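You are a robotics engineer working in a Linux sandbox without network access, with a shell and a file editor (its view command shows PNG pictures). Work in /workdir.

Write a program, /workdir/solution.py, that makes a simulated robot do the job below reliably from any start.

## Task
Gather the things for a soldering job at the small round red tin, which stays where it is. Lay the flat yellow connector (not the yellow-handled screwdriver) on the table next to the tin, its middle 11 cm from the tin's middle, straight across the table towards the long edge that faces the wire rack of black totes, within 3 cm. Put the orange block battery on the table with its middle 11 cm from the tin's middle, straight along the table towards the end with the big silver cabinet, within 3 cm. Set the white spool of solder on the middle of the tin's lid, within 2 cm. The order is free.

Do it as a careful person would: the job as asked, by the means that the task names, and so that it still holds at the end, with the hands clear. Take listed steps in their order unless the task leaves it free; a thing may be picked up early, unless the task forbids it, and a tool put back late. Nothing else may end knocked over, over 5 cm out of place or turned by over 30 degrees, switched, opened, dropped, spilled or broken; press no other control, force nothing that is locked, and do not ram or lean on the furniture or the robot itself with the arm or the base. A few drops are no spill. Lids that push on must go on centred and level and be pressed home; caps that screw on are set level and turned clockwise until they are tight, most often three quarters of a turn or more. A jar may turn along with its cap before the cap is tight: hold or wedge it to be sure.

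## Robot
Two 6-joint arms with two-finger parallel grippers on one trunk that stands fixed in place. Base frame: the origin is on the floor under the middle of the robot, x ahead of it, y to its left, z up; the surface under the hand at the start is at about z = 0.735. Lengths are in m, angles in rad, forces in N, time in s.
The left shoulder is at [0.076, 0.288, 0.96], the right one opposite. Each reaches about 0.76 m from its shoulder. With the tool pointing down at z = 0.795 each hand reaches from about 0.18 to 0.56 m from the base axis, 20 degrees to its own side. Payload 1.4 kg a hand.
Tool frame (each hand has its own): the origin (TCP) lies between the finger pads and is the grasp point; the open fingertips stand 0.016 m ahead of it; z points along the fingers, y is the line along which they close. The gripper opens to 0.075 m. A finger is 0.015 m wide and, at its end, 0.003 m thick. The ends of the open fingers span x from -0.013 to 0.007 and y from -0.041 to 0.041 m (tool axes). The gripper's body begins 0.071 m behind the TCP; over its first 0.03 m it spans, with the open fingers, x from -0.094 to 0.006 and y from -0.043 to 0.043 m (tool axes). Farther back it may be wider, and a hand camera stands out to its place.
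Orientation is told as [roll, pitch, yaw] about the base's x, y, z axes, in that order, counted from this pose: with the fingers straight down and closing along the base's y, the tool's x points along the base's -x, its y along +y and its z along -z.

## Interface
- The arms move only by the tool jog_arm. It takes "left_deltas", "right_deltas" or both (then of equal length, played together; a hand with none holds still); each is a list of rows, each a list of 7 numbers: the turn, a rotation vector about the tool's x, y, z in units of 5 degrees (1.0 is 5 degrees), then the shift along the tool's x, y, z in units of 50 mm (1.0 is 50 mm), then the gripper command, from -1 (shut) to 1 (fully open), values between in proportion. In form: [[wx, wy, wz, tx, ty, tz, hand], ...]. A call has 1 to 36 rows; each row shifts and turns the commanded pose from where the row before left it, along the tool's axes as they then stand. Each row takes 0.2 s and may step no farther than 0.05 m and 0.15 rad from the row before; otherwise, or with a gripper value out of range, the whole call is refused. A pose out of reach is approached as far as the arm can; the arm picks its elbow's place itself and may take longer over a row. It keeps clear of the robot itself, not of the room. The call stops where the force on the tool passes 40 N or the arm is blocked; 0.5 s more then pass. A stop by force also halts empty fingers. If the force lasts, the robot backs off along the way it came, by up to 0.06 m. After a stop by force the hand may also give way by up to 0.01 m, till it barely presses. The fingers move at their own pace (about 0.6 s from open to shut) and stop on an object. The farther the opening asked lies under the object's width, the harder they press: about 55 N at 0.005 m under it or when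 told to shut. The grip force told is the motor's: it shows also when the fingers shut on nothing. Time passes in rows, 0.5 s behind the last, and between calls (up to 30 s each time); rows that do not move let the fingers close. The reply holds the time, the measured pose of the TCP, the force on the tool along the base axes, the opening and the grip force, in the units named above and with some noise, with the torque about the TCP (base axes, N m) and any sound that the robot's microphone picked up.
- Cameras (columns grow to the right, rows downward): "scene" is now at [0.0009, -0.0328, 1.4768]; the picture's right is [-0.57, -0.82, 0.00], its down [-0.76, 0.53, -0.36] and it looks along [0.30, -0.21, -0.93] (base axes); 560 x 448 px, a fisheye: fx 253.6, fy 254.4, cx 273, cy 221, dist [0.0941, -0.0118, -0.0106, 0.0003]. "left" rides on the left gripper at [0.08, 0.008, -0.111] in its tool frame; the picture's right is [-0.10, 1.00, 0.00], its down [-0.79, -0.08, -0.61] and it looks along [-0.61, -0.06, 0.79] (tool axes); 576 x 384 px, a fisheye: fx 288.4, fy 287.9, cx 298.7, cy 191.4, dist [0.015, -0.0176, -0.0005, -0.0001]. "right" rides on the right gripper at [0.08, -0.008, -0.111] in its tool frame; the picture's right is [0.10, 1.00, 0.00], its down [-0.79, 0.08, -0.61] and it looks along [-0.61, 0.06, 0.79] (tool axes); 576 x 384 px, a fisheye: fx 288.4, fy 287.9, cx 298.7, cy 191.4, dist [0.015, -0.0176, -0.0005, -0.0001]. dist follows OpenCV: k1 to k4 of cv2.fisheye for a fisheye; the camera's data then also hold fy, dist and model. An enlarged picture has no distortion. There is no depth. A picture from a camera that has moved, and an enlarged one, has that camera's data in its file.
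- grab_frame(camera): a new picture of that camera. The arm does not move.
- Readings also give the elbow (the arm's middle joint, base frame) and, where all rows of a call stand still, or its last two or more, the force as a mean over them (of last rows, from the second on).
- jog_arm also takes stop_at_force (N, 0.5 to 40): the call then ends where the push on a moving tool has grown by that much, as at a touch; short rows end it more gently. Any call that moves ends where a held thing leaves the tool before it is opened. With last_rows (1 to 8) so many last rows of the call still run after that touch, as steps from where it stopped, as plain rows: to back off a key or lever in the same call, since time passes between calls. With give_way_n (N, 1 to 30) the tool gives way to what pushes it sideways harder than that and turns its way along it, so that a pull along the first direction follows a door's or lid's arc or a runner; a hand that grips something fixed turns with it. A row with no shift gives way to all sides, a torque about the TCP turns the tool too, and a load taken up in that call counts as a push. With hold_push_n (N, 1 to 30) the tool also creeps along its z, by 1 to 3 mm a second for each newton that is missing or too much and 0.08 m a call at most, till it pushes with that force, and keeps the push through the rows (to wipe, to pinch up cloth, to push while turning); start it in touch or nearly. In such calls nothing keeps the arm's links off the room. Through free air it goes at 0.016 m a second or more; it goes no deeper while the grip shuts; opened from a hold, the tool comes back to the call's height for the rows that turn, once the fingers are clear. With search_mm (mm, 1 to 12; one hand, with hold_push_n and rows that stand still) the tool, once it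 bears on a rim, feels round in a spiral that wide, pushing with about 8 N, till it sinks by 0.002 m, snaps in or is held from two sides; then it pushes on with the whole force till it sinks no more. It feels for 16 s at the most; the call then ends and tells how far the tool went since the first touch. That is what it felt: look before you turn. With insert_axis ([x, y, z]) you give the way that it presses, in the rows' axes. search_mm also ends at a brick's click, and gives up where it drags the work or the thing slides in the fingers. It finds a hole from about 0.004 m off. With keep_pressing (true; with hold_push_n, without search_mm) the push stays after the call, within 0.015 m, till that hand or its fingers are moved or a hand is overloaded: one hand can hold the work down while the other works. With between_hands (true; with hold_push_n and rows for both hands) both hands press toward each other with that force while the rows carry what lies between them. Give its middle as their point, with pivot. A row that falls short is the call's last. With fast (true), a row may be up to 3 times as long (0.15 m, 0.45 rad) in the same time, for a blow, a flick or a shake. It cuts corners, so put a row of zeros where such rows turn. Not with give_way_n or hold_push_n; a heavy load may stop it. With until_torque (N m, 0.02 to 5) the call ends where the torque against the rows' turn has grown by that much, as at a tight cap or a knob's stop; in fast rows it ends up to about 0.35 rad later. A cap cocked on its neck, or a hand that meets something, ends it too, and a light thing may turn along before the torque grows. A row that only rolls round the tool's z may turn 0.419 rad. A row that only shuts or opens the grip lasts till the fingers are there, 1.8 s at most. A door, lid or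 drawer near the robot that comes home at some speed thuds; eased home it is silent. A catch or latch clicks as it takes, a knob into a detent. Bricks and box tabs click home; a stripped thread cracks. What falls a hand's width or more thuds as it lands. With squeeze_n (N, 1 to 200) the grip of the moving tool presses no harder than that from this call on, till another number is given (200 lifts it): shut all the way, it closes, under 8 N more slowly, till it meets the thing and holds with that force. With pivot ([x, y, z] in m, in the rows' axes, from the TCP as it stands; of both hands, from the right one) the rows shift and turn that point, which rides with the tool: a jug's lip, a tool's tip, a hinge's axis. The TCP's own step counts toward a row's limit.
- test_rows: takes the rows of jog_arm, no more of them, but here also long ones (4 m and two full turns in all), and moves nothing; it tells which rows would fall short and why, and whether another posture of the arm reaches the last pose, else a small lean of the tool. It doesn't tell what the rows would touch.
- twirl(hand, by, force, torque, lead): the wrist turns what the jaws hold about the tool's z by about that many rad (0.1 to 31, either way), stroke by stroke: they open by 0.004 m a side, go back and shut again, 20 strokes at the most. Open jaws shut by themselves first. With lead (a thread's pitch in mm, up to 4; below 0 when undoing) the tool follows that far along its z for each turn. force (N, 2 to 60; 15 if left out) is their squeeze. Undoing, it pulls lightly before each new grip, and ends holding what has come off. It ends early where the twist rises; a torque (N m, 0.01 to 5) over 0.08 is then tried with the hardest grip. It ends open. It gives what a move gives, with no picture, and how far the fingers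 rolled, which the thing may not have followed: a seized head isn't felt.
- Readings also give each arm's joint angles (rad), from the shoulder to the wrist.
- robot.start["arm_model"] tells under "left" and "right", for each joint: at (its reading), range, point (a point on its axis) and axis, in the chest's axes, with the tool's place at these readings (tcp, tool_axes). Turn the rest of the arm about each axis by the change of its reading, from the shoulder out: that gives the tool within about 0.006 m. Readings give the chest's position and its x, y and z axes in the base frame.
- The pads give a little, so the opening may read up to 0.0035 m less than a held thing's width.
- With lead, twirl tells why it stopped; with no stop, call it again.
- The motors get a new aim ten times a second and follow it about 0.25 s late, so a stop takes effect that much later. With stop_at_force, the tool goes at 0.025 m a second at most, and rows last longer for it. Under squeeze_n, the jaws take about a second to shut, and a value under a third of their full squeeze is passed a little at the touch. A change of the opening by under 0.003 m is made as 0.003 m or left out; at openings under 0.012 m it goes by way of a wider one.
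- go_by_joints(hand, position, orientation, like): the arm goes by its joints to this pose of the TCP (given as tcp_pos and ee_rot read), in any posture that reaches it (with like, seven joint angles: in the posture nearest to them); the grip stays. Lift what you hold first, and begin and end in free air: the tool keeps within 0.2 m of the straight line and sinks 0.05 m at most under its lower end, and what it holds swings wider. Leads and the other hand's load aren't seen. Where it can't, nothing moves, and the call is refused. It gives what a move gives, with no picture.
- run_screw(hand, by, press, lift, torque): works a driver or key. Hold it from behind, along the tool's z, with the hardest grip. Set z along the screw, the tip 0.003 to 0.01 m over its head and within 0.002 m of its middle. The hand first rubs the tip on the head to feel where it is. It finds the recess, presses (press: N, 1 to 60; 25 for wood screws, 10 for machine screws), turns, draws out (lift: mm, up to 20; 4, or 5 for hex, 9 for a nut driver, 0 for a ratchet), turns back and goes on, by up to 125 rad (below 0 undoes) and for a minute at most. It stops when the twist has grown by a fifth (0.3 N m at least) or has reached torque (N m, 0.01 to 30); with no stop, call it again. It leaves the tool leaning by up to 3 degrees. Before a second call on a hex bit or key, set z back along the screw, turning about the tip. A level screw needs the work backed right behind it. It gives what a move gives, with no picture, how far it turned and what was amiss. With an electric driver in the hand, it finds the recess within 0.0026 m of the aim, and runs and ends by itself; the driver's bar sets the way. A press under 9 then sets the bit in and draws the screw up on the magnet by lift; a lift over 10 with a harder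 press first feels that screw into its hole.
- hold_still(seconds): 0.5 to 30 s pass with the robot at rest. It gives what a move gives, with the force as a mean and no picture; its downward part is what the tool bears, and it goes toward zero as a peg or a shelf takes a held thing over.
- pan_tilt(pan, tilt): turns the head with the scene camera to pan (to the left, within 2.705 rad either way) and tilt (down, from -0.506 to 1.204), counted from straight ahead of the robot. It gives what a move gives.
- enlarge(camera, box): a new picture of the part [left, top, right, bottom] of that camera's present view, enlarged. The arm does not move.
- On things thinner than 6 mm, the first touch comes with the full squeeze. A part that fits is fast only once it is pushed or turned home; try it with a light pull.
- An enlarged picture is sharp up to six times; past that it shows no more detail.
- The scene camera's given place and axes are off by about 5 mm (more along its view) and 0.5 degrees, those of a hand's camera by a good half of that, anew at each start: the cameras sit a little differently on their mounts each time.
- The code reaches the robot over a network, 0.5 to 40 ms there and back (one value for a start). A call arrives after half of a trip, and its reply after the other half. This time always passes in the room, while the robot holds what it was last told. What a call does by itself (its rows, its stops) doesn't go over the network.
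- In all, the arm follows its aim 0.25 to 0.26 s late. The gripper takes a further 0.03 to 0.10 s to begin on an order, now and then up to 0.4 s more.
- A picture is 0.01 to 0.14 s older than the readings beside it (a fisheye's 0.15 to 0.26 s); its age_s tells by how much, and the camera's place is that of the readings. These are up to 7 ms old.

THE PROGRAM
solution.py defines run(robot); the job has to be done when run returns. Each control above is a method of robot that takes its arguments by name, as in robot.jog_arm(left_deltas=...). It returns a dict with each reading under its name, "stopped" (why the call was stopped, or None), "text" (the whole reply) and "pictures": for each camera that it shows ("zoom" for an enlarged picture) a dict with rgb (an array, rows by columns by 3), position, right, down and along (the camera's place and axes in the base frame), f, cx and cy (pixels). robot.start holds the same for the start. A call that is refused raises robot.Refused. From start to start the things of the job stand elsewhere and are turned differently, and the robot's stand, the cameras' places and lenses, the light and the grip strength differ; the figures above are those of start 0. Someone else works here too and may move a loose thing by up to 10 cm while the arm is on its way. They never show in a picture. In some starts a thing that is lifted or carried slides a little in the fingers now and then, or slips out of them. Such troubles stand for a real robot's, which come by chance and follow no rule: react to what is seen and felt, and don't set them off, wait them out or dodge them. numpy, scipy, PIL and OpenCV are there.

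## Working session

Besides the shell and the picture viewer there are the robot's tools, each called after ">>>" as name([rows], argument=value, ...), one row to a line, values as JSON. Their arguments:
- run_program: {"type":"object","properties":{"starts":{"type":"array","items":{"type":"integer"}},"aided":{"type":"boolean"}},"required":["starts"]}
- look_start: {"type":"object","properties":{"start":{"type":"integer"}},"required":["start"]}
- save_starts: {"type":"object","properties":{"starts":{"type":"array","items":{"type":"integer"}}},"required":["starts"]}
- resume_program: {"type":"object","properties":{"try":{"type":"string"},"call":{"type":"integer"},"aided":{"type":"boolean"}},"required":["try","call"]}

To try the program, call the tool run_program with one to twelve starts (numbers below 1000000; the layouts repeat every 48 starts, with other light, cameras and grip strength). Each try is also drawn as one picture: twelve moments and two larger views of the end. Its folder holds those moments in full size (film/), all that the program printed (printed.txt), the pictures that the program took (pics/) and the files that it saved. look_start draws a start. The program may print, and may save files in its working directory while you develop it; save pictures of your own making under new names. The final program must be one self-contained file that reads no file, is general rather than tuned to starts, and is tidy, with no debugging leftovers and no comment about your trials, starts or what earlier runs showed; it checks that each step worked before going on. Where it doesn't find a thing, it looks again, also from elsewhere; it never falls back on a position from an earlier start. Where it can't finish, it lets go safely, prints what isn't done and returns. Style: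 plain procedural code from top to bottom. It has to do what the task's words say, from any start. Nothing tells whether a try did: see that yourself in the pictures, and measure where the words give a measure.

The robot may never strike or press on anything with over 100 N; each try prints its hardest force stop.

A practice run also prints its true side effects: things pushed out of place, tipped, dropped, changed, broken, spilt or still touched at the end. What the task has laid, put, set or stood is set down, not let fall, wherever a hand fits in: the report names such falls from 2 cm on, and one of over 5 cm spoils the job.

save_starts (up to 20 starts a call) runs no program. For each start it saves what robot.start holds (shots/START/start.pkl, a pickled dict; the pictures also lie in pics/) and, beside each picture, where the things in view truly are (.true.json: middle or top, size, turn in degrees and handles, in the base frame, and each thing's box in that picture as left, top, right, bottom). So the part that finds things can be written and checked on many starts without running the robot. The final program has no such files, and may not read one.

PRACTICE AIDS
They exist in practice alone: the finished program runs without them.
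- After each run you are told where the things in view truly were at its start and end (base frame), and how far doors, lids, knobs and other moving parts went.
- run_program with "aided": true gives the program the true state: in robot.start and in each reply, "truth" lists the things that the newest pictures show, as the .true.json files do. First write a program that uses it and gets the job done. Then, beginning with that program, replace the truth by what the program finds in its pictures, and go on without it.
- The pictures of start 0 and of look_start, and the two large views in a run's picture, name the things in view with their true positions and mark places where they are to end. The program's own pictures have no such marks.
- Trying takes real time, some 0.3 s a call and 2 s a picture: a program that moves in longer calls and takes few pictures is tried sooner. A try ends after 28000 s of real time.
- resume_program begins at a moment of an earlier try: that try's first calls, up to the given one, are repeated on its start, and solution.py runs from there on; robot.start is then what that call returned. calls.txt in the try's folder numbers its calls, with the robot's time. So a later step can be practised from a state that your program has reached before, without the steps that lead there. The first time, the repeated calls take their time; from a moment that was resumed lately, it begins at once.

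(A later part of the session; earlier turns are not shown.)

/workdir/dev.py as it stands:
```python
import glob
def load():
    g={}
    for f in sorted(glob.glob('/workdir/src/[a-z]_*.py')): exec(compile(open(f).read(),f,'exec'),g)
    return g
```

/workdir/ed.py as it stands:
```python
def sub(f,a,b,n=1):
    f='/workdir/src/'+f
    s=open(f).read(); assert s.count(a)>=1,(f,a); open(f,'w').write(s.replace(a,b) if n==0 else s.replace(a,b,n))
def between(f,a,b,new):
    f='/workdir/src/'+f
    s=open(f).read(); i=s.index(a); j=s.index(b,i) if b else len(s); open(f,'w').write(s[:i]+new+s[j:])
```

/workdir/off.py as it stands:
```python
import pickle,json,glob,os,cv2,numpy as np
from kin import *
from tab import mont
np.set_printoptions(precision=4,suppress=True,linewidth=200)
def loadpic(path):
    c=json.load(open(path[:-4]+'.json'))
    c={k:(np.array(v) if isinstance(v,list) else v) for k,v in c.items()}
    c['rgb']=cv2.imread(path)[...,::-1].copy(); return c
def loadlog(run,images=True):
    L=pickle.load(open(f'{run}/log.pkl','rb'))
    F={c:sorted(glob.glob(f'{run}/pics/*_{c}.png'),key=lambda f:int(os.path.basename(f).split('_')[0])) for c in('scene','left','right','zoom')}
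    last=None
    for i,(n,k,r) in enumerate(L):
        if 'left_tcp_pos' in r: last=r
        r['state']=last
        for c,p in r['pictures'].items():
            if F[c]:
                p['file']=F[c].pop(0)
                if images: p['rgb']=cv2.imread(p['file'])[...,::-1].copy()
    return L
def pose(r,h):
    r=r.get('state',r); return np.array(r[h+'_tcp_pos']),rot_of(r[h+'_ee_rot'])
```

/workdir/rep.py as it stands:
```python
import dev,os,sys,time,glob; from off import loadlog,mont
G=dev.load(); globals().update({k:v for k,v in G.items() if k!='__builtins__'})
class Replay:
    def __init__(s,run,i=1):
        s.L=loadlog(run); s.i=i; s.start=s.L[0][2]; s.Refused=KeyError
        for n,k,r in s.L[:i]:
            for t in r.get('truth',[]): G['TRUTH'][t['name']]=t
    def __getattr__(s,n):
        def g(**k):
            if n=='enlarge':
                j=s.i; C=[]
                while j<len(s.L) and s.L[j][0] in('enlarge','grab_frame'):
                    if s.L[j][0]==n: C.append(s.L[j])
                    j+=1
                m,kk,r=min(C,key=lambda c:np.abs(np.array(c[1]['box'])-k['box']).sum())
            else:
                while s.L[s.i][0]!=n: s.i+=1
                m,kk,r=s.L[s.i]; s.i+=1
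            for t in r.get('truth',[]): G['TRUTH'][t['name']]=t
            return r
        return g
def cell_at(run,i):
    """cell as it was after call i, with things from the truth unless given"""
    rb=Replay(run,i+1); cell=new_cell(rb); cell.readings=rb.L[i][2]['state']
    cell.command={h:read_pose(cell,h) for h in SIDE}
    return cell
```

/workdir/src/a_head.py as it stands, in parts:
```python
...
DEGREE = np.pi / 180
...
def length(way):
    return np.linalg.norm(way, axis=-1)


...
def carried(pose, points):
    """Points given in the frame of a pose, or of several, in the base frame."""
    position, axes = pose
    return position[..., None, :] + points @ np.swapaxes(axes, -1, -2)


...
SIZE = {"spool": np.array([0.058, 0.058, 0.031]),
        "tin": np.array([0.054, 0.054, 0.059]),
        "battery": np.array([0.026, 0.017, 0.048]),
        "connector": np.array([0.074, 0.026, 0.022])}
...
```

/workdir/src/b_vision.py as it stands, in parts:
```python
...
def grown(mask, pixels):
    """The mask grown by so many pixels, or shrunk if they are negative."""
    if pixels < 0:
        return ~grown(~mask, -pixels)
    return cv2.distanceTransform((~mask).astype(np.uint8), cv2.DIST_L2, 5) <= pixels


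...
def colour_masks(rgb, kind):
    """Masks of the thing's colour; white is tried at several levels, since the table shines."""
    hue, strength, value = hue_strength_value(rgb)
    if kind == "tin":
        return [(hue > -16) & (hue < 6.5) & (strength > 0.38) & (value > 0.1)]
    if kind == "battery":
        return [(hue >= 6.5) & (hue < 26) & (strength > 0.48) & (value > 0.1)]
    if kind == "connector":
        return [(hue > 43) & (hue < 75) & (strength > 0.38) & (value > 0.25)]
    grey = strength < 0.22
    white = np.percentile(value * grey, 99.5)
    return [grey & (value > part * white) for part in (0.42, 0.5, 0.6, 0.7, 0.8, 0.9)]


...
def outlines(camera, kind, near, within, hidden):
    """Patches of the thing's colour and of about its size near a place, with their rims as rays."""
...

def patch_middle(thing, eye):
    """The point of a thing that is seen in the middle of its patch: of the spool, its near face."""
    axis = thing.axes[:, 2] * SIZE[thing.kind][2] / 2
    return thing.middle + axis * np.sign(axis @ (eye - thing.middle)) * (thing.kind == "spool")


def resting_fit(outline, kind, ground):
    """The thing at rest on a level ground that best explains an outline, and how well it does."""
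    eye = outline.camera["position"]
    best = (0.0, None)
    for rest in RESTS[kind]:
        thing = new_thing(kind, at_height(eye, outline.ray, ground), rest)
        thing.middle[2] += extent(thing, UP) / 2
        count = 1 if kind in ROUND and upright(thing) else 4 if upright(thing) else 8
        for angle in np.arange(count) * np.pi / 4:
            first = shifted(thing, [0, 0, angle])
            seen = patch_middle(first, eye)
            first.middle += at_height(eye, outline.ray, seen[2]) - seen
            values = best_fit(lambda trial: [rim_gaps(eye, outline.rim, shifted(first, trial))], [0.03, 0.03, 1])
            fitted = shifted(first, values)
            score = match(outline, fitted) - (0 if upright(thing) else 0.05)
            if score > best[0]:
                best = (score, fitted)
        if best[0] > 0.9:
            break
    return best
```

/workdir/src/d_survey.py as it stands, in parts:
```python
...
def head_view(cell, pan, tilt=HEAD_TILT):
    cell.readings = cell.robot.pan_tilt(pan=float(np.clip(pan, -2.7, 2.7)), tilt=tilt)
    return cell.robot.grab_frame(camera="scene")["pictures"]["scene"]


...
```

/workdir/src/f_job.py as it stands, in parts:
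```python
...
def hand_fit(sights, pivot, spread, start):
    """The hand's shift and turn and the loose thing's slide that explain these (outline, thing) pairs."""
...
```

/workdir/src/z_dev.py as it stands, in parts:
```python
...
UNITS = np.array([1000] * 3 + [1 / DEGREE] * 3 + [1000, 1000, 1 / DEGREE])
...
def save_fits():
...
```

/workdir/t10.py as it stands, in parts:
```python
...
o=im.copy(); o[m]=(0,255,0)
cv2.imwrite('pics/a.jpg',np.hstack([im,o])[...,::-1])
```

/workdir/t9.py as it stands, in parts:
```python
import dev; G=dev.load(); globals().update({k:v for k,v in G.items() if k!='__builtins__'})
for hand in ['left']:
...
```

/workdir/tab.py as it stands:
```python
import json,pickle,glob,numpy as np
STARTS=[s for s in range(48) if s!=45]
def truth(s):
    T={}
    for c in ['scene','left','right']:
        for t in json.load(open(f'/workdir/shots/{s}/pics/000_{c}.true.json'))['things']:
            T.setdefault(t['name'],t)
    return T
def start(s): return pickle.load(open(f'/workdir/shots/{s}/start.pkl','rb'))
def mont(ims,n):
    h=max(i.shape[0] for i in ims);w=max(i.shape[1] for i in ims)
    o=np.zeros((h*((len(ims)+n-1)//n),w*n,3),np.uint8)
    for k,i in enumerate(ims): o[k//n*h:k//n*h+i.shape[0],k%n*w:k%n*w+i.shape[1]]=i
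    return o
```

>>> run_program(starts=[14,30,2,3], aided=true)

```text
start 14: the program ran to its end; ended at 283 s after 210 calls; force stops 0; side effects: none; picture: runs/011_start14/film.png
truly, at the start (base frame, m): thermocouple connector middle [0.707, 0.011, 0.746], turned -104.0 degrees; work table top [0.59, -0.15, 0.735], turned -90.0 degrees; block battery middle [0.363, 0.144, 0.759], turned 168.0 degrees; solder spool middle [0.297, -0.246, 0.75], turned -11.0 degrees; flux tin lid middle [0.41, -0.05, 0.788], turned -90.0 degrees; flux tin middle [0.41, -0.05, 0.763], turned -90.0 degrees; motor connector middle [0.525, -0.264, 0.745], turned -90.0 degrees; rubber grommet middle [0.379, 0.325, 0.738], turned -90.0 degrees; power adapter middle [0.606, 0.102, 0.749], turned 60.0 degrees; data plug middle [0.526, 0.285, 0.739], turned -90.0 degrees; splice connector middle [0.325, 0.37, 0.74], turned -70.0 degrees; stepper motor middle [0.63, -0.005, 0.764], turned -80.0 degrees; usb cable middle [0.461, 0.375, 0.737]; usb plug middle [0.658, 0.16, 0.738], turned -80.0 degrees; screwdriver middle [0.639, -0.353, 0.747], turned -160.0 degrees; carton lid middle [0.624, -0.502, 0.77], turned to -0.0 degrees (shut 0.0, open 150.0)
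truly, at the end (base frame, m): thermocouple connector middle [0.523, -0.061, 0.746], turned -161.0 degrees; work table top [0.59, -0.15, 0.735], turned -90.0 degrees; block battery middle [0.406, -0.157, 0.759], turned 169.0 degrees; solder spool middle [0.413, -0.047, 0.81], turned -10.0 degrees; flux tin lid middle [0.41, -0.05, 0.788], turned -90.0 degrees
truly, parts that move: carton lid turns from 0 (shut) to 150 (open) degrees: -0 at the start, -0 to -0 on the way, -0 at the end; blower rotor turns from 0 (shut) to 360 (open) degrees: 0 at the start, 0 to 0 on the way, 0 at the end; laptop lid turns from 0 (shut) to 135 (open) degrees: 107 at the start, 107 to 107 on the way, 107 at the end
The connector, the battery and the spool are in place.

start 30: the program ran to its end; ended at 147 s after 105 calls; force stops 0; side effects: none; picture: runs/011_start30/film.png
truly, at the start (base frame, m): thermocouple connector middle [0.56, 0.573, 0.746], turned -59.0 degrees; work table top [0.559, 0.346, 0.735], turned -45.0 degrees; block battery middle [0.185, 0.393, 0.759], turned 28.0 degrees; solder spool middle [0.294, 0.13, 0.75], turned 123.0 degrees; flux tin lid middle [0.361, 0.29, 0.788], turned -45.0 degrees; data plug middle [0.206, 0.609, 0.739], turned -45.0 degrees; usb cable middle [0.096, 0.626, 0.737]; laptop lid middle [-0.042, 0.689, 0.871], turned to 107.0 degrees (shut 0.0, open 135.0); laptop middle [0.074, 0.793, 0.744], turned -48.0 degrees; usb plug middle [0.387, 0.614, 0.738], turned -35.0 degrees; power adapter middle [0.391, 0.536, 0.749], turned 105.0 degrees; flux tin middle [0.361, 0.29, 0.763], turned -45.0 degrees; blower rotor middle [-0.153, 0.542, 1.144], turned to 0.0 degrees (shut 0.0, open 360.0); stepper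 motor middle [0.484, 0.477, 0.764], turned -35.0 degrees; usb plug middle [-0.126, 0.785, 0.738], turned 125.0 degrees; motor connector middle [0.593, 0.22, 0.745], turned -45.0 degrees
truly, at the end (base frame, m): thermocouple connector middle [0.446, 0.366, 0.746], turned -69.0 degrees; work table top [0.559, 0.346, 0.735], turned -45.0 degrees; block battery middle [0.185, 0.393, 0.759], turned 28.0 degrees; solder spool middle [0.294, 0.13, 0.75], turned 123.0 degrees; flux tin lid middle [0.361, 0.29, 0.788], turned -45.0 degrees
truly, parts that move: laptop lid turns from 0 (shut) to 135 (open) degrees: 107 at the start, 107 to 107 on the way, 107 at the end; blower rotor turns from 0 (shut) to 360 (open) degrees: 0 at the start, 0 to 0 on the way, 0 at the end
Setback: the battery is not where it was.
Stopped: the left arm did not get through: it fell short.
Not done: battery, spool.

start 2: the program ran to its end; ended at 508 s after 315 calls; force stops 0; side effects: none; picture: runs/011_start2/film.png
truly, at the start (base frame, m): thermocouple connector middle [0.723, 0.197, 0.746], turned -104.0 degrees; work table top [0.59, -0.1, 0.735], turned -90.0 degrees; block battery middle [0.457, 0.195, 0.759], turned -137.0 degrees; solder spool middle [0.182, -0.064, 0.75], turned -10.0 degrees; flux tin lid middle [0.41, 0.0, 0.788], turned -90.0 degrees; flux tin middle [0.41, 0.0, 0.763], turned -90.0 degrees; rubber grommet middle [0.379, 0.375, 0.738], turned -90.0 degrees; data plug middle [0.526, 0.335, 0.739], turned -90.0 degrees; splice connector middle [0.325, 0.42, 0.74], turned -70.0 degrees; power adapter middle [0.606, 0.152, 0.749], turned 60.0 degrees; usb cable middle [0.461, 0.425, 0.737]; stepper motor middle [0.63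, 0.045, 0.764], turned -80.0 degrees; usb plug middle [0.658, 0.21, 0.738], turned -80.0 degrees; laptop lid middle [0.408, 0.567, 0.871], turned to 107.0 degrees (shut 0.0, open 135.0); motor connector middle [0.525, -0.214, 0.745], turned -90.0 degrees; blower rotor middle [0.225, 0.542, 1.144], turned to 0.0 degrees (shut 0.0, open 360.0)
truly, at the end (base frame, m): thermocouple connector middle [0.531, 0.002, 0.746], turned -101.0 degrees; work table top [0.59, -0.1, 0.735], turned -90.0 degrees; block battery middle [0.417, -0.104, 0.759], turned -143.0 degrees; solder spool middle [0.408, 0.008, 0.81], turned -73.0 degrees; flux tin lid middle [0.41, 0.0, 0.788], turned -90.0 degrees; blower rotor middle [0.225, 0.542, 1.144], turned to 0.0 degrees (shut 0.0, open 360.0)
truly, parts that move: laptop lid turns from 0 (shut) to 135 (open) degrees: 107 at the start, 107 to 107 on the way, 107 at the end; blower rotor turns from 0 (shut) to 360 (open) degrees: 0 at the start, 0 to 0 on the way, 0 at the end; carton lid turns from 0 (shut) to 150 (open) degrees: -0 at the start, -0 to -0 on the way, -0 at the end
The connector, the battery and the spool are in place.

start 3: the program ran to its end; ended at 246 s after 170 calls; force stops 0; side effects: none; picture: runs/011_start3/film.png
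truly, at the start (base frame, m): thermocouple connector middle [0.731, 0.093, 0.746], turned -104.0 degrees; work table top [0.59, -0.1, 0.735], turned -90.0 degrees; block battery middle [0.369, 0.072, 0.759], turned -110.0 degrees; solder spool middle [0.276, -0.076, 0.75], turned -142.0 degrees; flux tin lid middle [0.41, 0.0, 0.788], turned -90.0 degrees; flux tin middle [0.41, 0.0, 0.763], turned -90.0 degrees; rubber grommet middle [0.379, 0.375, 0.738], turned -90.0 degrees; data plug middle [0.526, 0.335, 0.739], turned -90.0 degrees; motor connector middle [0.525, -0.214, 0.745], turned -90.0 degrees; power adapter middle [0.606, 0.152, 0.749], turned 60.0 degrees; splice connector middle [0.325, 0.42, 0.74], turned -70.0 degrees; usb cable middle [0.461, 0.425, 0.737]; stepper motor middle [0.63, 0.045, 0.764], turned -80.0 degrees; usb plug middle [0.658, 0.21, 0.738], turned -80.0 degrees; laptop lid middle [0.408, 0.567, 0.871], turned to 107.0 degrees (shut 0.0, open 135.0); screwdriver middle [0.639, -0.303, 0.747], turned -160.0 degrees
truly, at the end (base frame, m): thermocouple connector middle [0.731, 0.093, 0.746], turned -104.0 degrees; work table top [0.59, -0.1, 0.735], turned -90.0 degrees; block battery middle [0.412, -0.113, 0.759], turned -111.0 degrees; solder spool middle [0.412, 0.001, 0.81], turned -137.0 degrees; flux tin lid middle [0.41, 0.0, 0.788], turned -90.0 degrees
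truly, parts that move: laptop lid turns from 0 (shut) to 135 (open) degrees: 107 at the start, 107 to 107 on the way, 107 at the end; blower rotor turns from 0 (shut) to 360 (open) degrees: 0 at the start, 0 to 0 on the way, 0 at the end; carton lid turns from 0 (shut) to 150 (open) degrees: -0 at the start, -0 to -0 on the way, -0 at the end
Setback: the left hand did not get to its place.
Stopped: the left arm did not get through: it fell short.
Not done: connector.
```

```bash
cd /workdir; cat > nt.sh <<'E'
#!/bin/bash
# brief notes of a run
grep -v "   ease\|   down\|park lead\|warp\|  error\|  off \|saw tin 0 \|find scene.* \(1.0\|0.9[0-9]*\)$\|  hold " runs/$1/notes.txt | cut -c1-200
E
chmod +x nt.sh; ./nt.sh 011_start30; tail -12 runs/011_start30/notes.txt | cut -c1-200; echo; ./nt.sh 011_start3 | tail -12;  tail -14 runs/011_start3/notes.txt| cut -c1-200
```

```text
[18] rack 45.0 [np.int64(5312), np.int64(0)]
[26] find scene battery [188.4 397.8 759. ] yaw 28  err [3.4 4.8] trueyaw 28.0 0.75
[40] plan connector left cost 1.0 (place 0.1) [555.7 573.3 758.4] head 31 tilt 27 bank 0 pad [0. 0. 8.] open 54 gaps [41.6 63.2 76.4] spare 39 -> [435.7 369.7 758.4] head 20 tilt 27 bank 0
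[43]   saw connector 1.0 [ 1.8  6.7  5.   1.3 -3.9  0.6 -0.4 -1.7 -0.7]
[43] plan connector left cost 1.1 (place 0.1) [555.1 571.5 758.1] head 30 tilt 30 bank 0 pad [0. 0. 8.] open 54 gaps [38.2 58.2 69.2] spare 41 -> [435.5 369.6 758.1] head 20 tilt 30 bank 0
[47]   saw connector 1.0 [-1.1  1.2  0.6 -0.4 -0.   0.1  0.4 -0.4  0.1]
[51]   saw connector 1.0 [-0.8 -0.4 -0.2 -0.  -0.6 -0.   0.2  0.2  0. ]
[52]   grip 0.0252 55.9
[55]   held at [554.6 573.8 767.1] yaw 30  err [0.6 1.8] trueyaw -59.0 dz 1.1 tilt 2 truetilt 2
[55]   placing 0.09 [435.7 368.8 759.8] head 20 tilt 30 bank -1
[59]   held at [440.7 372.6 832.7] yaw 20  err [-0.3  5.6] trueyaw -70.0 dz -0.3 tilt 1 truetilt 3
[59]   placing 0.01 [435.4 368.7 759.5] head 20 tilt 30 bank -1
[74]   touch [ 2.4  0.5 -1.7]
[86] find scene battery [188.3 397.8 759. ] yaw 28  err [3.3 4.8] trueyaw 28.0 0.76
[99] plan battery left cost 2.7 (place 0.7) [193.7 400.6 769. ] head 28 tilt -36 bank 0 pad [5.2 0.  2. ] open 47 gaps [20.5 70.1 36.2] spare 192 -> [444.8 221.2 770. ] head 60 tilt -33 bank 0
[102]   saw battery 0.08 [-2.2  1.8 -7.9  0.4 -2.2 -0.1  0.3 -0.9 -1.2]
[103]   saw tin 1.0 [ 1.4 10.9 -9.4  1.4 -4.6  2.   0.   0.   0. ]
[103] SETBACK the battery is not where it was
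[106] STOPPED the left arm did not get through: it fell short
[87]   off battery [-253.7  181.3    0. ]
[87]   off spool [ -66.4 -160.   -59. ]
[99] warp [ 4 -6] [ 1.   0.   4.9  0.   1.  -5.7]
[99] plan battery left cost 2.7 (place 0.7) [193.7 400.6 769. ] head 28 tilt -36 bank 0 pad [5.2 0.  2. ] open 47 gaps [20.5 70.1 36.2] spare 192 -> [444.8 221.2 770. ] head 60 tilt -33 bank 0
[102]   saw battery 0.08 [-2.2  1.8 -7.9  0.4 -2.2 -0.1  0.3 -0.9 -1.2]
[103]   saw tin 1.0 [ 1.4 10.9 -9.4  1.4 -4.6  2.   0.   0.   0. ]
[103]   error [ 1.4 10.9 -9.4] [ 1.4 -4.6  2. ]
[103] SETBACK the battery is not where it was
[106] STOPPED the left arm did not get through: it fell short
[106]   off connector [ 4.  -2.9  0. ]
[106]   off battery [-253.7  181.3    0. ]
[106]   off spool [ -66.4 -160.   -59. ]

[123]   held at [416.6   2.5 856.8] yaw 10  err [3.6 0.5] trueyaw -136.0 dz 1.8 tilt 1 truetilt 1
[123]   placing 0.51 [414.5   5.9 817.4] head -54 tilt 9 bank 0
[134]   touch [-0.6 -0.5  2.2]
[157] plan connector left cost 4.9 (place 0.8) [704.5 103.5 756.1] head -6 tilt 45 bank -10 pad [-22.2  -0.    8. ] open 54 gaps [18.5 19.8 27.7] spare 5 -> [516.2  29.9 756.1] head -62 tilt 45 bank -
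[160]   saw connector 1.0 [ 3.6 -0.3  4.4  0.3 -2.2  0.1 -0.7  0.1 -0.2]
[160] plan connector left cost 5.6 (place 0.8) [703.8 103.7 756.1] head -6 tilt 45 bank -10 pad [-22.2   0.    8. ] open 54 gaps [18.8 19.6 27.7] spare 2 -> [516.2  29.9 756.1] head -62 tilt 45 bank -
[164]   saw connector 1.0 [ 0.5 -0.1 -0.9 -0.4 -0.2 -0.  -0.   0.2  0.1]
[166] STOP left stopped in row 3 (left hand): the force on the tool changed by as much as was asked; the commanded pose now lies on the row's line, as far along as the tool got [ 2.7 -0.6 -0.9]
[167] STOP left stopped in row 2 (left hand): the force on the tool changed by as much as was asked; the commanded pose now lies on the row's line, as far along as the tool got [ 5.1 -1.8 -0.7]
[168] STOP left stopped in row 2 (left hand): the force on the tool changed by as much as was asked; the commanded pose now lies on the row's line, as far along as the tool got [-5.8  1.6  0.1]
[168] SETBACK the left hand did not get to its place
[171] STOPPED the left arm did not get through: it fell short
[164]    ease [-31.2   8.   12.7] [-0.2 -0.9 -0.1] lead [ 1.5  1.2 -5.8] [-7.1  1.9  1.1]
[165]    ease [ 1.2 -0.5  1. ] [-0.   0.2 -0.2] lead [ 0.3  1.7 -6.8] [-3.3  0.9  0.8]
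[165]    ease [-9.2  2.5 31.4] [-0.   0.2 -0.2] lead [ 0.3  1.7 -6.8] [-3.3  0.9  0.8]
[166] STOP left stopped in row 3 (left hand): the force on the tool changed by as much as was asked; the commanded pose now lies on the row's line, as far along as the tool got [ 2.7 -0.6 -0.9]
[166]    ease [-9.3  2.8 14.2] [ 0.2  0.9 -0.2] lead [0. 0. 0.] [ 2.7 -0.6 -0.9]
[167] STOP left stopped in row 2 (left hand): the force on the tool changed by as much as was asked; the commanded pose now lies on the row's line, as far along as the tool got [ 5.1 -1.8 -0.7]
[167]    ease [-10.1   3.7   9.7] [ 0.1  1.3 -0. ] lead [0. 0. 0.] [ 5.1 -1.8 -0.7]
[168] STOP left stopped in row 2 (left hand): the force on the tool changed by as much as was asked; the commanded pose now lies on the row's line, as far along as the tool got [-5.8  1.6  0.1]
[168]    ease [-7.   3.6 12.3] [0.  0.5 0.2] lead [0. 0. 0.] [-5.8  1.6  0.1]
[168] SETBACK the left hand did not get to its place
[171] STOPPED the left arm did not get through: it fell short
[171]   off connector [205.9  95.4   0. ]
[171]   off battery [ 2.7 -2.6  0. ]
[171]   off spool [1.9 1.1 0. ]
```

```bash
cd /workdir && ./nt.sh 011_start2
```

```text
[16] rack 179.5 [np.int64(0), np.int64(5527)]
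[22] find scene spool None 0.5
[32] find scene spool None 0.5
[38] find scene spool None 0.5
[44] find left spool [ 703.5 -465.4  764. ] yaw -86 LYING err [ 521.5 -401.4] trueyaw -10.0 0.62
[59] plan connector left cost 2.0 (place 0.7) [689.8 195.8 756.5] head -14 tilt 42 bank 0 pad [-11.1   0.    8. ] open 54 gaps [30.1 26.8 39.2] spare 26 -> [496.3   2.2 760.4] head -20 tilt 38 bank 0
[62]   saw connector 1.0 [-8.6 -3.8 -2.8  1.8  1.  -1.1  2.2  1.2  1.3]
[62] plan connector left cost 2.1 (place 0.5) [686.6 197.9 756.9] head -13 tilt 39 bank 0 pad [-16.6   0.    8. ] open 54 gaps [32.9 26.4 46.9] spare 15 -> [490.2   0.1 761.1] head -10 tilt 35 bank 0
[66]   saw connector 1.0 [-0.7 -0.4 -0.6  0.2 -0.1 -0.1  0.2  0.1  0.1]
[70]   saw connector 1.0 [-0.7  1.4 -0.7 -0.2 -0.3  0.1  0.2 -0.2 -0. ]
[71]   grip 0.0251 58.9
[74]   held at [700.8 194.3 759.6] yaw -13  err [-13.2  -4.7] trueyaw -104.0 dz 1.6 tilt 3 truetilt 3
[74]   placing 0.57 [491.5   1.9 760.3] head -10 tilt 35 bank 1
[78]   held at [511.   -1.  828.8] yaw -10  err [-15. -10.] trueyaw -101.0 dz 1.8 tilt 5 truetilt 6
[78]   placing 0.52 [491.7   1.9 760.5] head -10 tilt 35 bank 0
[90]   touch [ 3.2 -2.6  0.4]
[103] find scene spool None 0.5
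[113] find scene spool None 0.5
[120] find scene spool None 0.5
[127] find left spool [ 702.  -470.6  764. ] yaw -86 LYING err [ 520.  -406.6] trueyaw -10.0 0.68
[142] plan battery right cost 0.8 (place 0.0) [444.9 184.  763.5] head 42 tilt 42 bank 0 pad [0. 0. 2.] open 47 gaps [62.7 92.3 46.2] spare 44 -> [ 396.4 -117.9  763.5] head 40 tilt 42 bank 0
[146]   saw battery 1.0 [-8.2 -4.   3.3  2.4  2.5 -0.   1.3  0.2  3.4]
[146] plan battery right cost 0.9 (place 0.1) [446.5 183.9 763.5] head 46 tilt 42 bank 0 pad [0. 0. 2.] open 47 gaps [51.8 89.5 46.2] spare 35 -> [ 396.4 -117.9  763.5] head 40 tilt 42 bank 0
[150]   saw battery 1.0 [-2.6 -0.1 -1.4  0.   0.1 -0.1  0.4 -0.6  1.1]
[156]   saw battery 1.0 [-1.6  0.7 -1.7  0.  -0.1  0.   0.4 -0.2  0.1]
[159]   grip 0.0161 59.1
[162]   held at [448.8 181.3 780.5] yaw 47  err [-5.2 -5.7] trueyaw -137.0 dz 0.5 tilt 4 truetilt 2
[162]   placing 0.08 [ 395.9 -118.3  761.2] head 40 tilt 44 bank 0
[165]   saw tin 0.81 [ 3.6  2.7  4.5  0.7 -1.8 -0.7  0.   0.   0. ]
[167]   held at [ 403.6 -110.2  845.7] yaw 40  err [-2.4 -3.2] trueyaw -143.0 dz 0.7 tilt 0 truetilt 1
[167]   placing 0.01 [ 395.4 -117.7  764.5] head 39 tilt 44 bank -0
[182]   touch [10.9  5.3 -0.4]
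[194] find scene spool None 0.5
[204] find scene spool None 0.5
[211] find scene spool None 0.5
[218] find left spool None 0.5
[227] find left spool None 0.5
[238] find right spool None 0.5
[247] find right spool [182.2 -77.4 750.5] yaw -1  err [  0.2 -13.4] trueyaw -10.0 0.93
[263] plan spool right cost 3.8 (place 1.1) [183.5 -77.4 760.5] head 0 tilt -39 bank 0 pad [0. 0. 2.] open 75 gaps [22.2 77.6 21.5] spare 152 -> [404.   -3.9 819.5] head -59 tilt -39 bank 0
[266]   saw spool 0.95 [-2.3 -2.  -5.3 -1.8 -2.4  0.4  0.7  0.5 -0.8]
[267] plan spool right cost 3.9 (place 0.9) [183.8 -76.8 763.5] head 0 tilt -36 bank 0 pad [0. 0. 5.] open 75 gaps [16.4 73.  30.7] spare 154 -> [403.8  -3.6 822.5] head -58 tilt -36 bank 0
[272]   saw spool 0.95 [ 0.9 -3.2  0.  -0.1  0.1  0.2 -0.1  0.9 -0. ]
[277]   saw spool 0.83 [ 0.2 -1.9  0.8 -0.   0.   0.  -0.   0.6 -0.1]
[278]   grip 0.0567 58.5
[281]   held at [182.8 -79.2 780.5] yaw -3  err [  1.8 -11.2] trueyaw -10.0 dz 0.5 tilt 1 truetilt 0
[281]   placing 0.95 [404.3  -2.8 823.1] head -58 tilt -37 bank 0
[286]   held at [404.4  -9.3 852.2] yaw -59  err [-0.6 -9.3] trueyaw -73.0 dz -4.8 tilt 14 truetilt 13
[286]   placing 0.74 [402.7  -0.2 824.8] head -58 tilt -46 bank 2
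[306]   touch [ 4.   2.6 -6.3]
```

```bash
cd /workdir && cat > t11.py <<'E'
from rep import *
for run,a,b,h in [('runs/011_start30',99,106,'left'),('runs/011_start3',163,171,'left')]:
    L=loadlog(run,False)
    for i in range(a,b):
        n,k,r=L[i]
        if n=='jog_arm':
            rows=np.array(k[h+'_deltas']); print(i,n,len(rows),rows.sum(0)[:6]*[5,5,5,50,50,50],'->',np.array(r[h+'_tcp_pos'])*1000,np.array(r[h+'_ee_rot'])/DEGREE,np.array(r[h+'_joint angles'])*100,r[h+'_force'])
    print(L[b-1][2]['text'][:600])
E
python t11.py; grep -A18 "^\[167\]   placing" runs/011_start2/notes.txt | cut -c1-150
```

```text
99 jog_arm 35 [-29.6 138.5  13.  445.6 185.1 245.2] -> [261.7 436.1 874.2] [-0.3 35.5 28.4] [-56.   71.6   0.  156.6 147.8 160.4  -5.4] [0.4, -0.2, 0.7]
103 jog_arm 6 [  0.    0.    0.   47.   -0.  -64.7] -> [258.7 434.4 887. ] [-0.2 36.6 28.3] [-56.   70.2   0.  155.3 152.5 160.7  -5.2] [-0.1, 0.1, -1.9]
104 jog_arm 10 [  -6.   -68.2   -4.3   14.4    8.6 -155.3] -> [ 260.   435.5 1058.9] [  7.  -32.4  28.1] [-51.8 -42.4   0.  189.7 110.1 167.7  -2.3] [0.3, 2.5, 1.7]
105 jog_arm 32 [  34.2  -70.2  -11.5 -227.  -194.7   13.9] -> [ 399.   297.2 1238.9] [-179.9  -77.   179.5] [  1.  -69.5   0.  224.6 -20.8 157.6   0. ] [0.0, 1.9, -0.8]
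t: 146.8
left_tcp_pos: [0.399, 0.2972, 1.2389]
left_ee_rot: [-3.14, -1.344, 3.133]
left_force: [0.0, 1.9, -0.8]
left_ft_torque: [-0.01, 0.0, -0.1]
left_grip_width: 0.0751
left_grasp_force: 0.0
left_joint angles: [0.01, -0.695, 0.0, 2.246, -0.208, 1.576, 0.0]
left_elbow: [-0.0891, 0.302, 1.163]
right_tcp_pos: [0.4014, -0.2996, 1.2991]
right_ee_rot: [3.136, -1.349, -3.136]
right_force: [-0.9, 0.2, 0.6]
right_ft_torque: [0.01, 0.0, 0.01]
right_grip_width: 0.0751
right_grasp_force: 0.1
right_joint angles: [0.002, -0.6, 0.0, 1.953, -0.003, 1.571, 0.0]
right_elbow: [-0.0689, -0.3001, 1.178]
left joi
164 jog_arm 4 [ -0.2   0.9  -0.2 -14.6  -2.6  31.3] -> [690.5 106.7 784.1] [-13.7 -41.5   3.5] [ 27.9 132.5   0.   63.2  43.1 156.2  25.3] [-3.3, 0.9, 0.8]
165 jog_arm 4 [-0.1 -0.2 -0.1 14.4  4.3 28.9] -> [690.4 107.  766.9] [-13.4 -40.8   3.3] [ 27.8 137.5   0.   59.   43.3 156.2  25.3] [2.7, -0.6, -0.9]
166 jog_arm 2 [ 0.  -0.9 -0.1  2.5  0.7 17. ] -> [689.6 107.9 762.4] [-13.4 -40.4   3.5] [ 27.8 138.2   0.   59.2  43.1 156.   25.5] [5.1, -1.8, -0.7]
167 jog_arm 2 [ 0.1 -1.3  0.2 -1.1 -0.9 14.4] -> [692.7 107.8 765. ] [-13.6 -41.2   3.8] [ 27.6 138.2   0.   58.8  42.1 156.4  25.5] [-5.8, 1.6, 0.1]
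168 jog_arm 6 [  0.    0.    0.  -52.3 -14.  -58.9] -> [694.8 108.  845.2] [-13.9 -41.8   4. ] [ 27.6 135.8   0.   32.5  69.8 156.4  25.5] [0.9, -0.5, 0.3]
169 jog_arm 8 [   0.     0.     0.   -80.2  -22.8 -298.3] -> [ 555.6  149.2 1127.5] [-14.2 -42.4   4.2] [ 27.1  75.    0.   28.6 133.2 156.   25.1] [-3.6, 0.1, -0.5]
170 jog_arm 34 [  -8.2  -59.1   18.3 -123.9   84.9 -255.7] -> [ 414.7  290.6 1351.9] [ -0.1 -74.2  -0.7] [  3.5  33.9   0.    1.4 149.6 159.    0.5] [0.8, -0.3, -5.1]
t: 245.6
left_tcp_pos: [0.4147, 0.2906, 1.3519]
left_ee_rot: [-0.002, -1.295, -0.012]
left_force: [0.8, -0.3, -5.1]
left_ft_torque: [-0.03, -0.06, 0.05]
left_grip_width: 0.0748
left_grasp_force: 0.1
left_joint angles: [0.035, 0.339, 0.0, 0.014, 1.496, 1.59, 0.005]
left_elbow: [0.1669, 0.2959, 1.209]
right_tcp_pos: [0.4006, -0.2988, 1.2999]
right_ee_rot: [3.14, -1.349, -3.134]
right_force: [-1.0, -1.1, -0.7]
right_ft_torque: [-0.02, -0.03, 0.06]
right_grip_width: 0.075
right_grasp_force: 0.0
right_joint angles: [0.002, -0.6, 0.0, 1.95, 0.002, 1.567, 0.002]
right_elbow: [-0.069, -0.2999, 1.178]

[167]   placing 0.01 [ 395.4 -117.7  764.5] head 39 tilt 44 bank -0
[167]    ease [ 1.3  2.7 46.7] [ 0.3 -0.   0. ] lead [ 2.8 -0.6  4.5] [ 3.4  1.9 -2. ]
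[168]    ease [0.6 0.4 5.4] [ 0.5 -1.2 -0.1] lead [ 2.2 -1.  -0.9] [-0.4  1.4  1.8]
[169]    ease [-2.1 -1.1 -2.4] [-0.3  0.2  0.3] lead [4.3 0.1 1.5] [-4.  -0.5  1.9]
[169]    ease [-2.1 -1.1 19.6] [-0.3  0.2  0.3] lead [4.3 0.1 1.5] [-4.  -0.5  1.9]
[170]    ease [1.2 0.6 2.4] [ 0.  -0.1  0.1] lead [ 3.1 -0.5 -1. ] [-0.2  1.3  2.6]
[171]    down [ 397.  -117.5  782.3] lead [ 2.7 -0.  -1.4] [-1.6  0.7  2.1]
[172]    down [ 397.2 -117.3  778.5] lead [ 2.5 -0.2 -0.6] [-0.2  1.2  1.6]
[173]    down [ 397.9 -117.2  775.9] lead [ 1.8 -0.3 -1. ] [-0.1  1.   2.6]
[174]    down [ 397.3 -117.3  772.3] lead [ 2.4 -0.2 -0.4] [0.4 1.2 3. ]
[175]    down [ 396.9 -117.3  769.5] lead [ 2.8 -0.2 -0.6] [-2.4  0.5  3. ]
[176]    down [ 396.9 -117.3  766.4] lead [ 2.8 -0.2 -0.5] [ 0.  -0.3  2. ]
[177]    down [ 397.9 -117.1  764.3] lead [ 1.8 -0.4 -1.4] [-0.5 -0.1  2.5]
[178]    down [ 400.7 -115.3  764.2] lead [-1.  -2.2 -4.3] [-0.8 -1.5  4.2]
[179]    down [ 402.9 -114.4  763.9] lead [-3.2 -3.1 -7. ] [-2.9 -1.3  5.3]
[180]    down [ 404.5 -113.4  763.8] lead [-4.8 -4.1 -9.9] [-0.9  0.4  6.2]
[181]    down [ 406.8 -112.2  763.4] lead [ -7.1  -5.3 -12.5] [-3.6 -1.   5.9]
[182]   touch [10.9  5.3 -0.4]
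[186]    park lead [-2.1 -1.6  2.6]
```

```bash
cd /workdir && cat > t12.py <<'E'
from off import *
L=loadlog('runs/011_start2')
ims=[]
for i in range(17,45):
    n,k,r=L[i]
    for c,p in r['pictures'].items():
        if n=='grab_frame' or i in(19,20,41,42,43): 
            im=cv2.resize(p['rgb'],(480,384) if n=='grab_frame' else (384,384),interpolation=cv2.INTER_AREA); cv2.putText(im,str(i),(5,25),0,.8,(255,255,0),2); ims.append(im)
L=loadlog('runs/011_start30'); ims.append(cv2.resize(L[101][2]['pictures']['zoom']['rgb'],(384,384)))
cv2.imwrite('pics/a.jpg',mont(ims,4)[...,::-1])
E
python t12.py
```

```text
(no output)
```

View /workdir/pics/a.jpg

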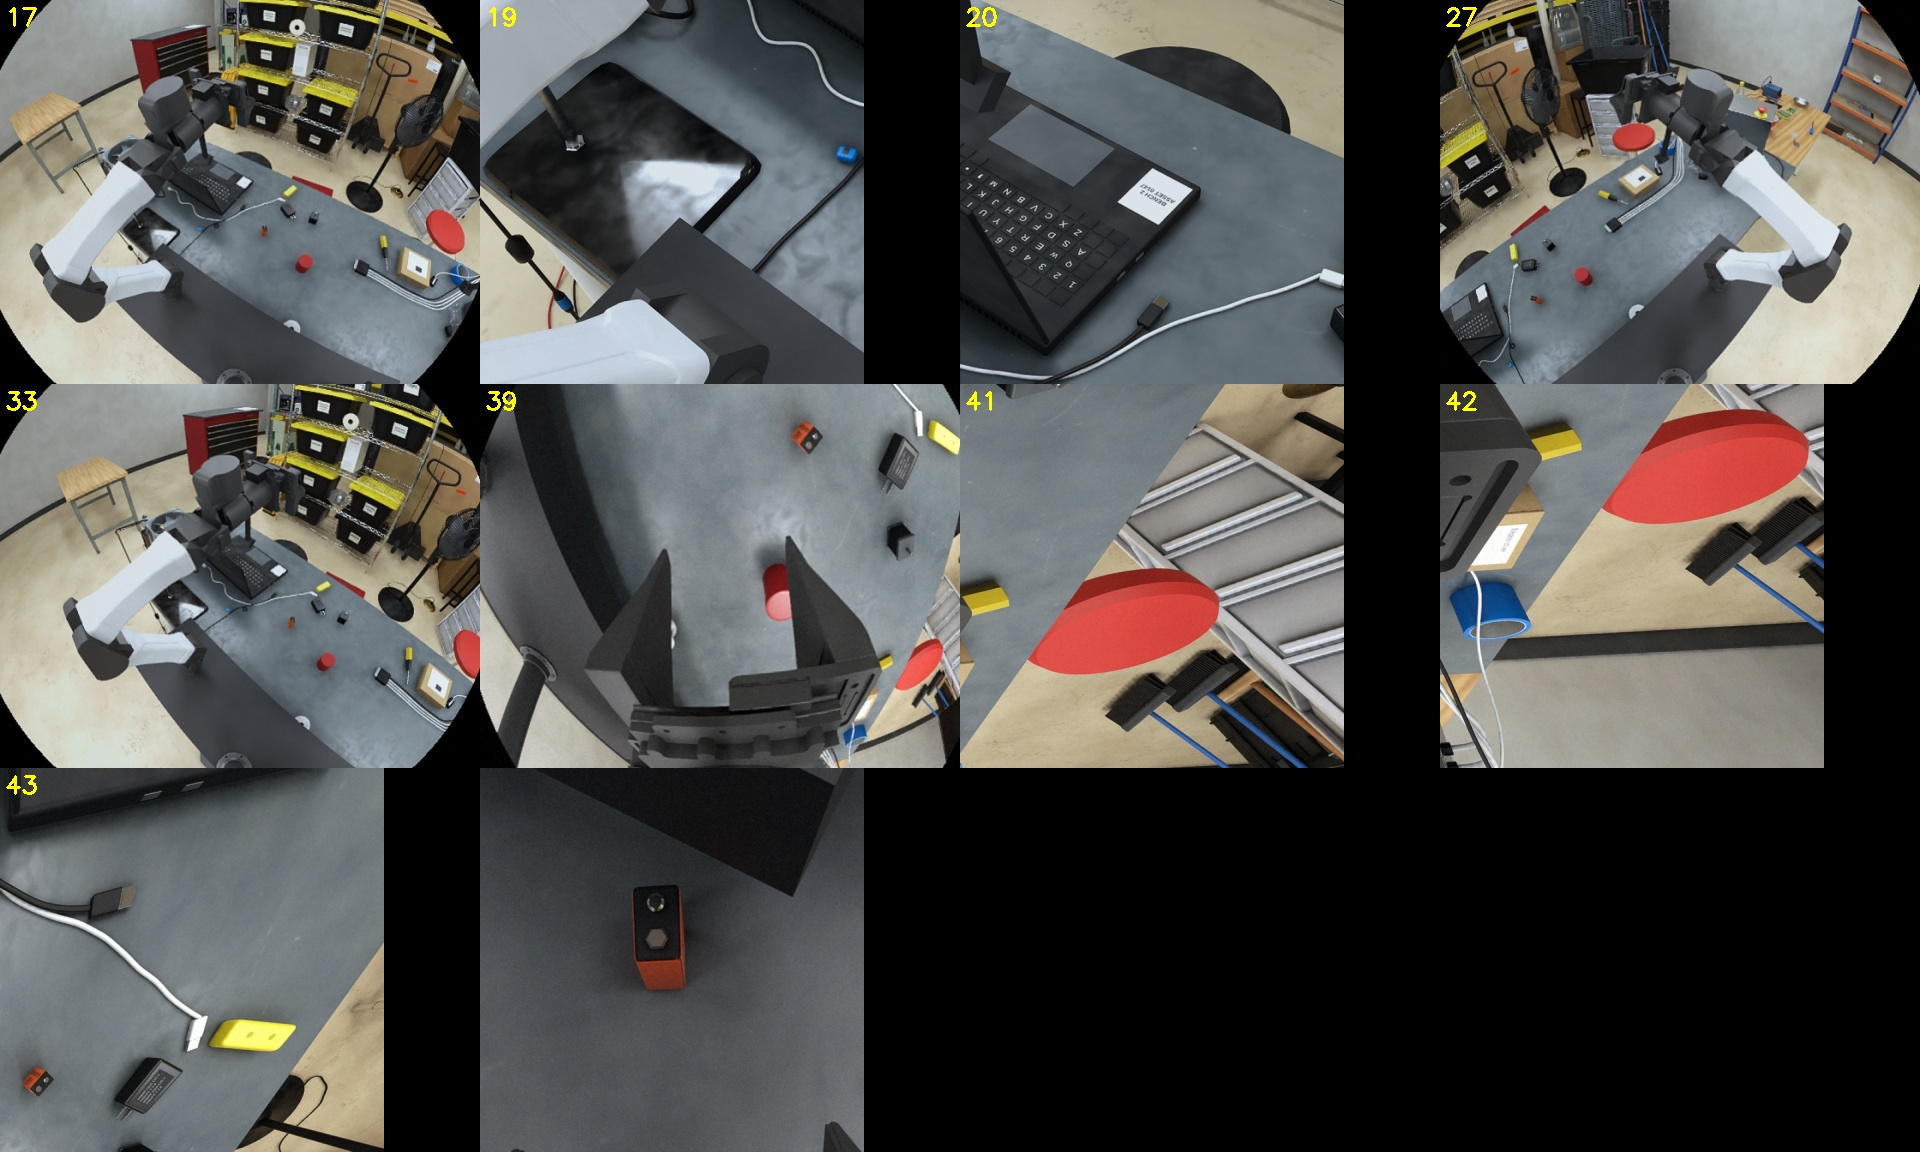

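```bash
cd /workdir && cat > sg.py <<'E'
# offline look at hand-camera sights
import dev,pickle,glob,sys,os; from off import mont
G=dev.load(); globals().update({k:v for k,v in G.items() if k!='__builtins__'})
def sights(run):
    for i,c,png,th,hid,within,pose,truth in pickle.load(open(run+'/sights.pkl','rb')):
        c=dict(c); c['rgb']=cv2.imdecode(png,1); n=c['rgb'].shape[:2]
        yield SimpleNamespace(i=i,camera=c,thing=SimpleNamespace(**th),hidden=np.unpackbits(hid)[:n[0]*n[1]].reshape(n)>0,within=within,pose=pose,truth=truth,run=run)
def fit(s,doubt=1.0):
    spread=np.array([0.01]*3+[3*DEGREE]*3+[0.005,0.005,8*DEGREE])*doubt; fits=[]; th=s.thing
    for ol in outlines(s.camera,th.kind,th.middle,s.within+.015,s.hidden):
        off=patch_middle(th,s.camera['position'])-s.camera['position']
        for sh in np.zeros(3),off-length(off)*ol.ray:
            fits.append(hand_fit([(ol,th)],s.pose[0],spread,np.r_[sh,np.zeros(6)]))
    return max(fits,key=lambda f:f[0],default=(0,None))
def out():
    os.chdir('/workdir/pics'); save_fits(); os.chdir('/workdir')
E
cat > t13.py <<'E'
from sg import *
for run,ids in [('runs/011_start30',[102]),('runs/011_start2',[272,277,281,286]),('runs/011_start3',range(100,125))]:
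  for s in sights(run):
    if s.i in ids and s.thing.kind!='tin':
        G['LOG'].append(0); r=fit(s); print(s.i,s.thing.kind,round(r[0],2),r[1]*UNITS if r[0] else '')
out()
E
python t13.py
```

```text
102 battery 0.08 [-2.2  1.8 -7.9  0.4 -2.2 -0.1  0.3 -0.9 -1.2]
272 spool 0.95 [ 1.3 -3.   0.  -0.   0.2  0.2  0.2  1.2 -0. ]
277 spool 0.83 [ 1.2 -1.1  0.9 -0.1  0.2  0.1  1.   1.4 -0.4]
281 spool 0.57 [-0.1  3.  -0.   0.4  0.5  0.1  0.4 -0.5 -0.4]
286 spool 1.0 [-1.2  1.6  1.5  7.3  3.1  0.1  0.2 -0.3 -0.6]
100 spool 1.0 [ 2.4 -3.4 -4.5 -1.4 -1.8  0.1 -0.3  1.3 -0.7]
106 spool 1.0 [ 2.2  1.  -0.1 -1.  -0.2 -0.2  0.7 -0.5  1.3]
112 spool 0.61 [ 1.4  1.3 -0.3 -0.9 -0.3 -0.2 -0.5  0.   1.2]
118 spool 0.39 [-2.4 -0.3  3.2 -1.6 -0.9  0.   0.5  0.1 -0.2]
123 spool 0.26 [-1.8 -2.5  0.3  1.8  0.2  0.1  0.2  0.1 -0.8]
```

View /workdir/pics/fits.jpg

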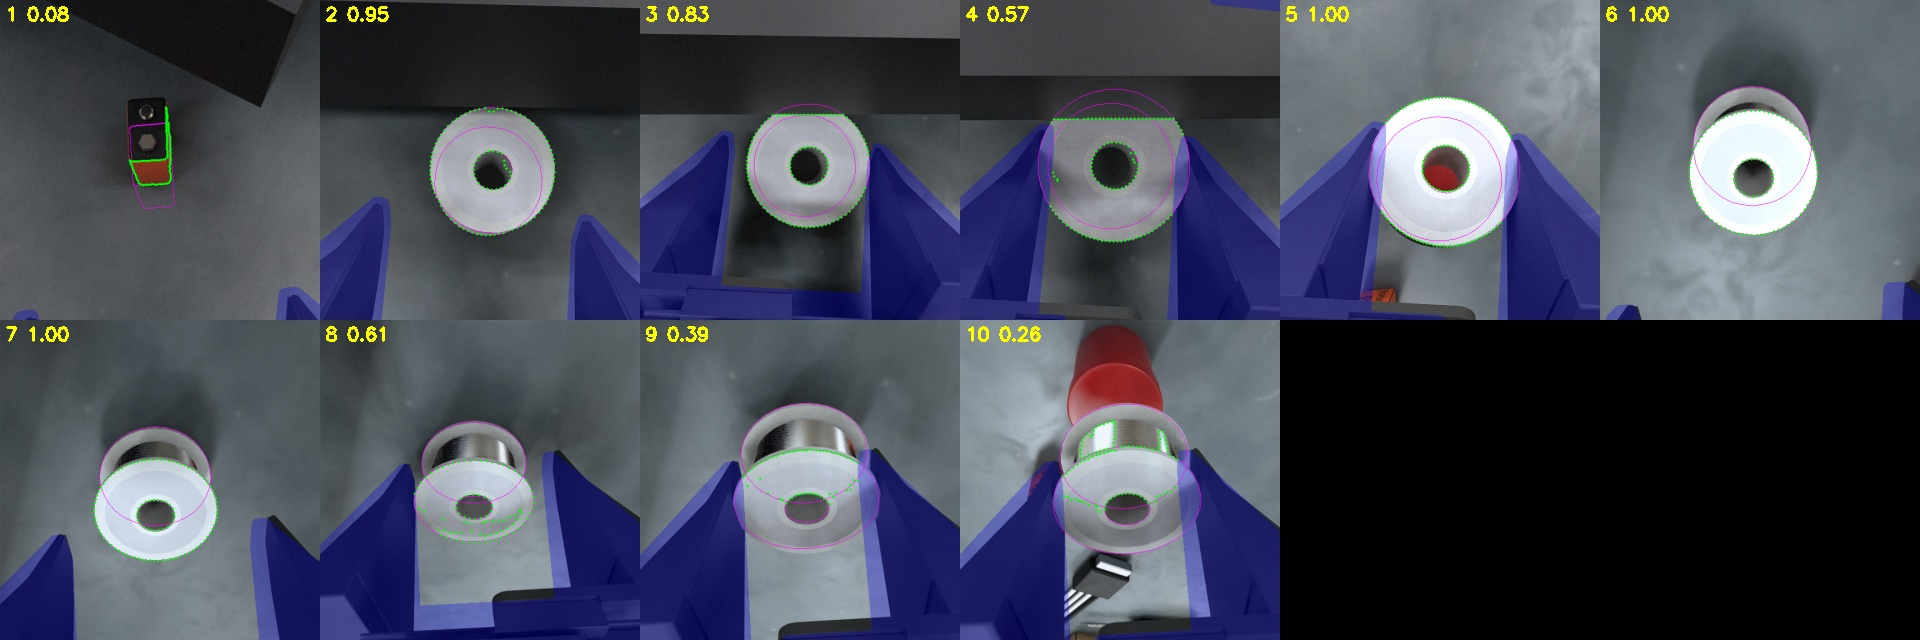

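```bash
cd /workdir && python - <<'E'
from ed import *
sub('b_vision.py','''    """Masks of the thing's colour; white is tried at several levels, since the table shines."""''',
'''    """Masks of the thing's colour. The table shines, so white is tried at several levels and cut along edges."""''')
sub('b_vision.py','''    return [grey & (value > part * white) for part in (0.42, 0.5, 0.6, 0.7, 0.8, 0.9)]''',
'''    edges = grown(cv2.Canny(cv2.GaussianBlur(rgb, (0, 0), 1.5), 6, 24, L2gradient=True) > 0, 1.5)
    return ([grey & (value > part * white) for part in (0.9, 0.7, 0.8, 0.6)]
            + [grey & (value > part * white) & ~edges for part in (0.25, 0.45)])''')
between('b_vision.py','def patch_middle','def resting_fit','''def patch_middle(thing, eye):
    """The point of a thing that is seen in the middle of its patch: the spool's near face, the battery's side."""
    axis, toward = thing.axes[:, 2], eye - thing.middle
    if thing.kind == "spool":
        return thing.middle + axis * np.sign(axis @ toward) * SIZE["spool"][2] / 2
    side = toward - axis * (axis @ toward)
    return thing.middle + 0.01 * side / length(side) * (thing.kind == "battery")


''')
E
cat > t13.py <<'E'
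from sg import *
for run in sorted(glob.glob('runs/011*')):
  for s in sights(run):
    if s.thing.kind=='spool' or (run.endswith('30') and s.i==102):
        G['LOG'].append(0); r=fit(s,.5); print(len(G['LOG']),s.i,s.thing.kind,round(r[0],2),r[1]*UNITS if r[0] else '')
out()
E
python t13.py
```

```text
1 104 spool 1.0 [-3.8  0.2 -2.5 -0.3 -0.8  0.3  1.1 -0.1 -0.2]
2 110 spool 1.0 [-0.2  0.5 -1.9  0.9 -0.5 -0.  -0.4 -0.3  0. ]
3 116 spool 0.74 [ 1.1 -0.6 -0.6 -0.4  0.1  0.  -0.1  0.2 -0.2]
4 120 spool 0.64 [ 0.8  0.  -0.9  0.1 -0.1  0.   0.   0.1 -0.1]
5 125 spool 0.59 [ 0.3  0.2 -0.1 -0.1  0.1 -0.1  0.1 -0.   0.4]
6 266 spool 0.84 [-1.8 -2.3 -5.3 -1.4 -2.1  0.4  0.5  0.8  0.2]
7 272 spool 0.91 [ 0.9 -3.3  0.  -0.1  0.2  0.2 -0.2  0.8  0. ]
8 277 spool 0.83 [ 0.3 -1.9  0.9  0.   0.1 -0.   0.1  0.6  0. ]
9 281 spool 0.56 [-0.2  2.9  0.   0.1  0.2  0.   0.3 -0.7 -0.4]
10 286 spool 0.95 [-1.5  2.   2.3  1.   0.5  0.   0.3 -0.6 -0.4]
11 100 spool 1.0 [ 2.8 -4.1 -3.8 -1.  -1.3  0.  -0.9  1.  -0.2]
12 106 spool 1.0 [ 1.3  1.4  0.2 -0.8 -0.2 -0.1 -0.2 -0.   0.5]
13 112 spool 0.61 [ 1.4  1.1 -0.1 -0.7 -0.2 -0.  -0.4 -0.3  0.1]
14 118 spool 0.39 [-2.5 -0.   3.4 -0.9 -0.4  0.   0.6  0.  -0.1]
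15 123 spool 0.26 [-1.3 -2.7 -0.3  0.6  0.1 -0.   0.3  0.7 -0. ]
16 102 battery 1.0 [ 3.2  5.4 -4.4  1.5 -3.8  0.1 -0.8 -1.1 -3.1]
```

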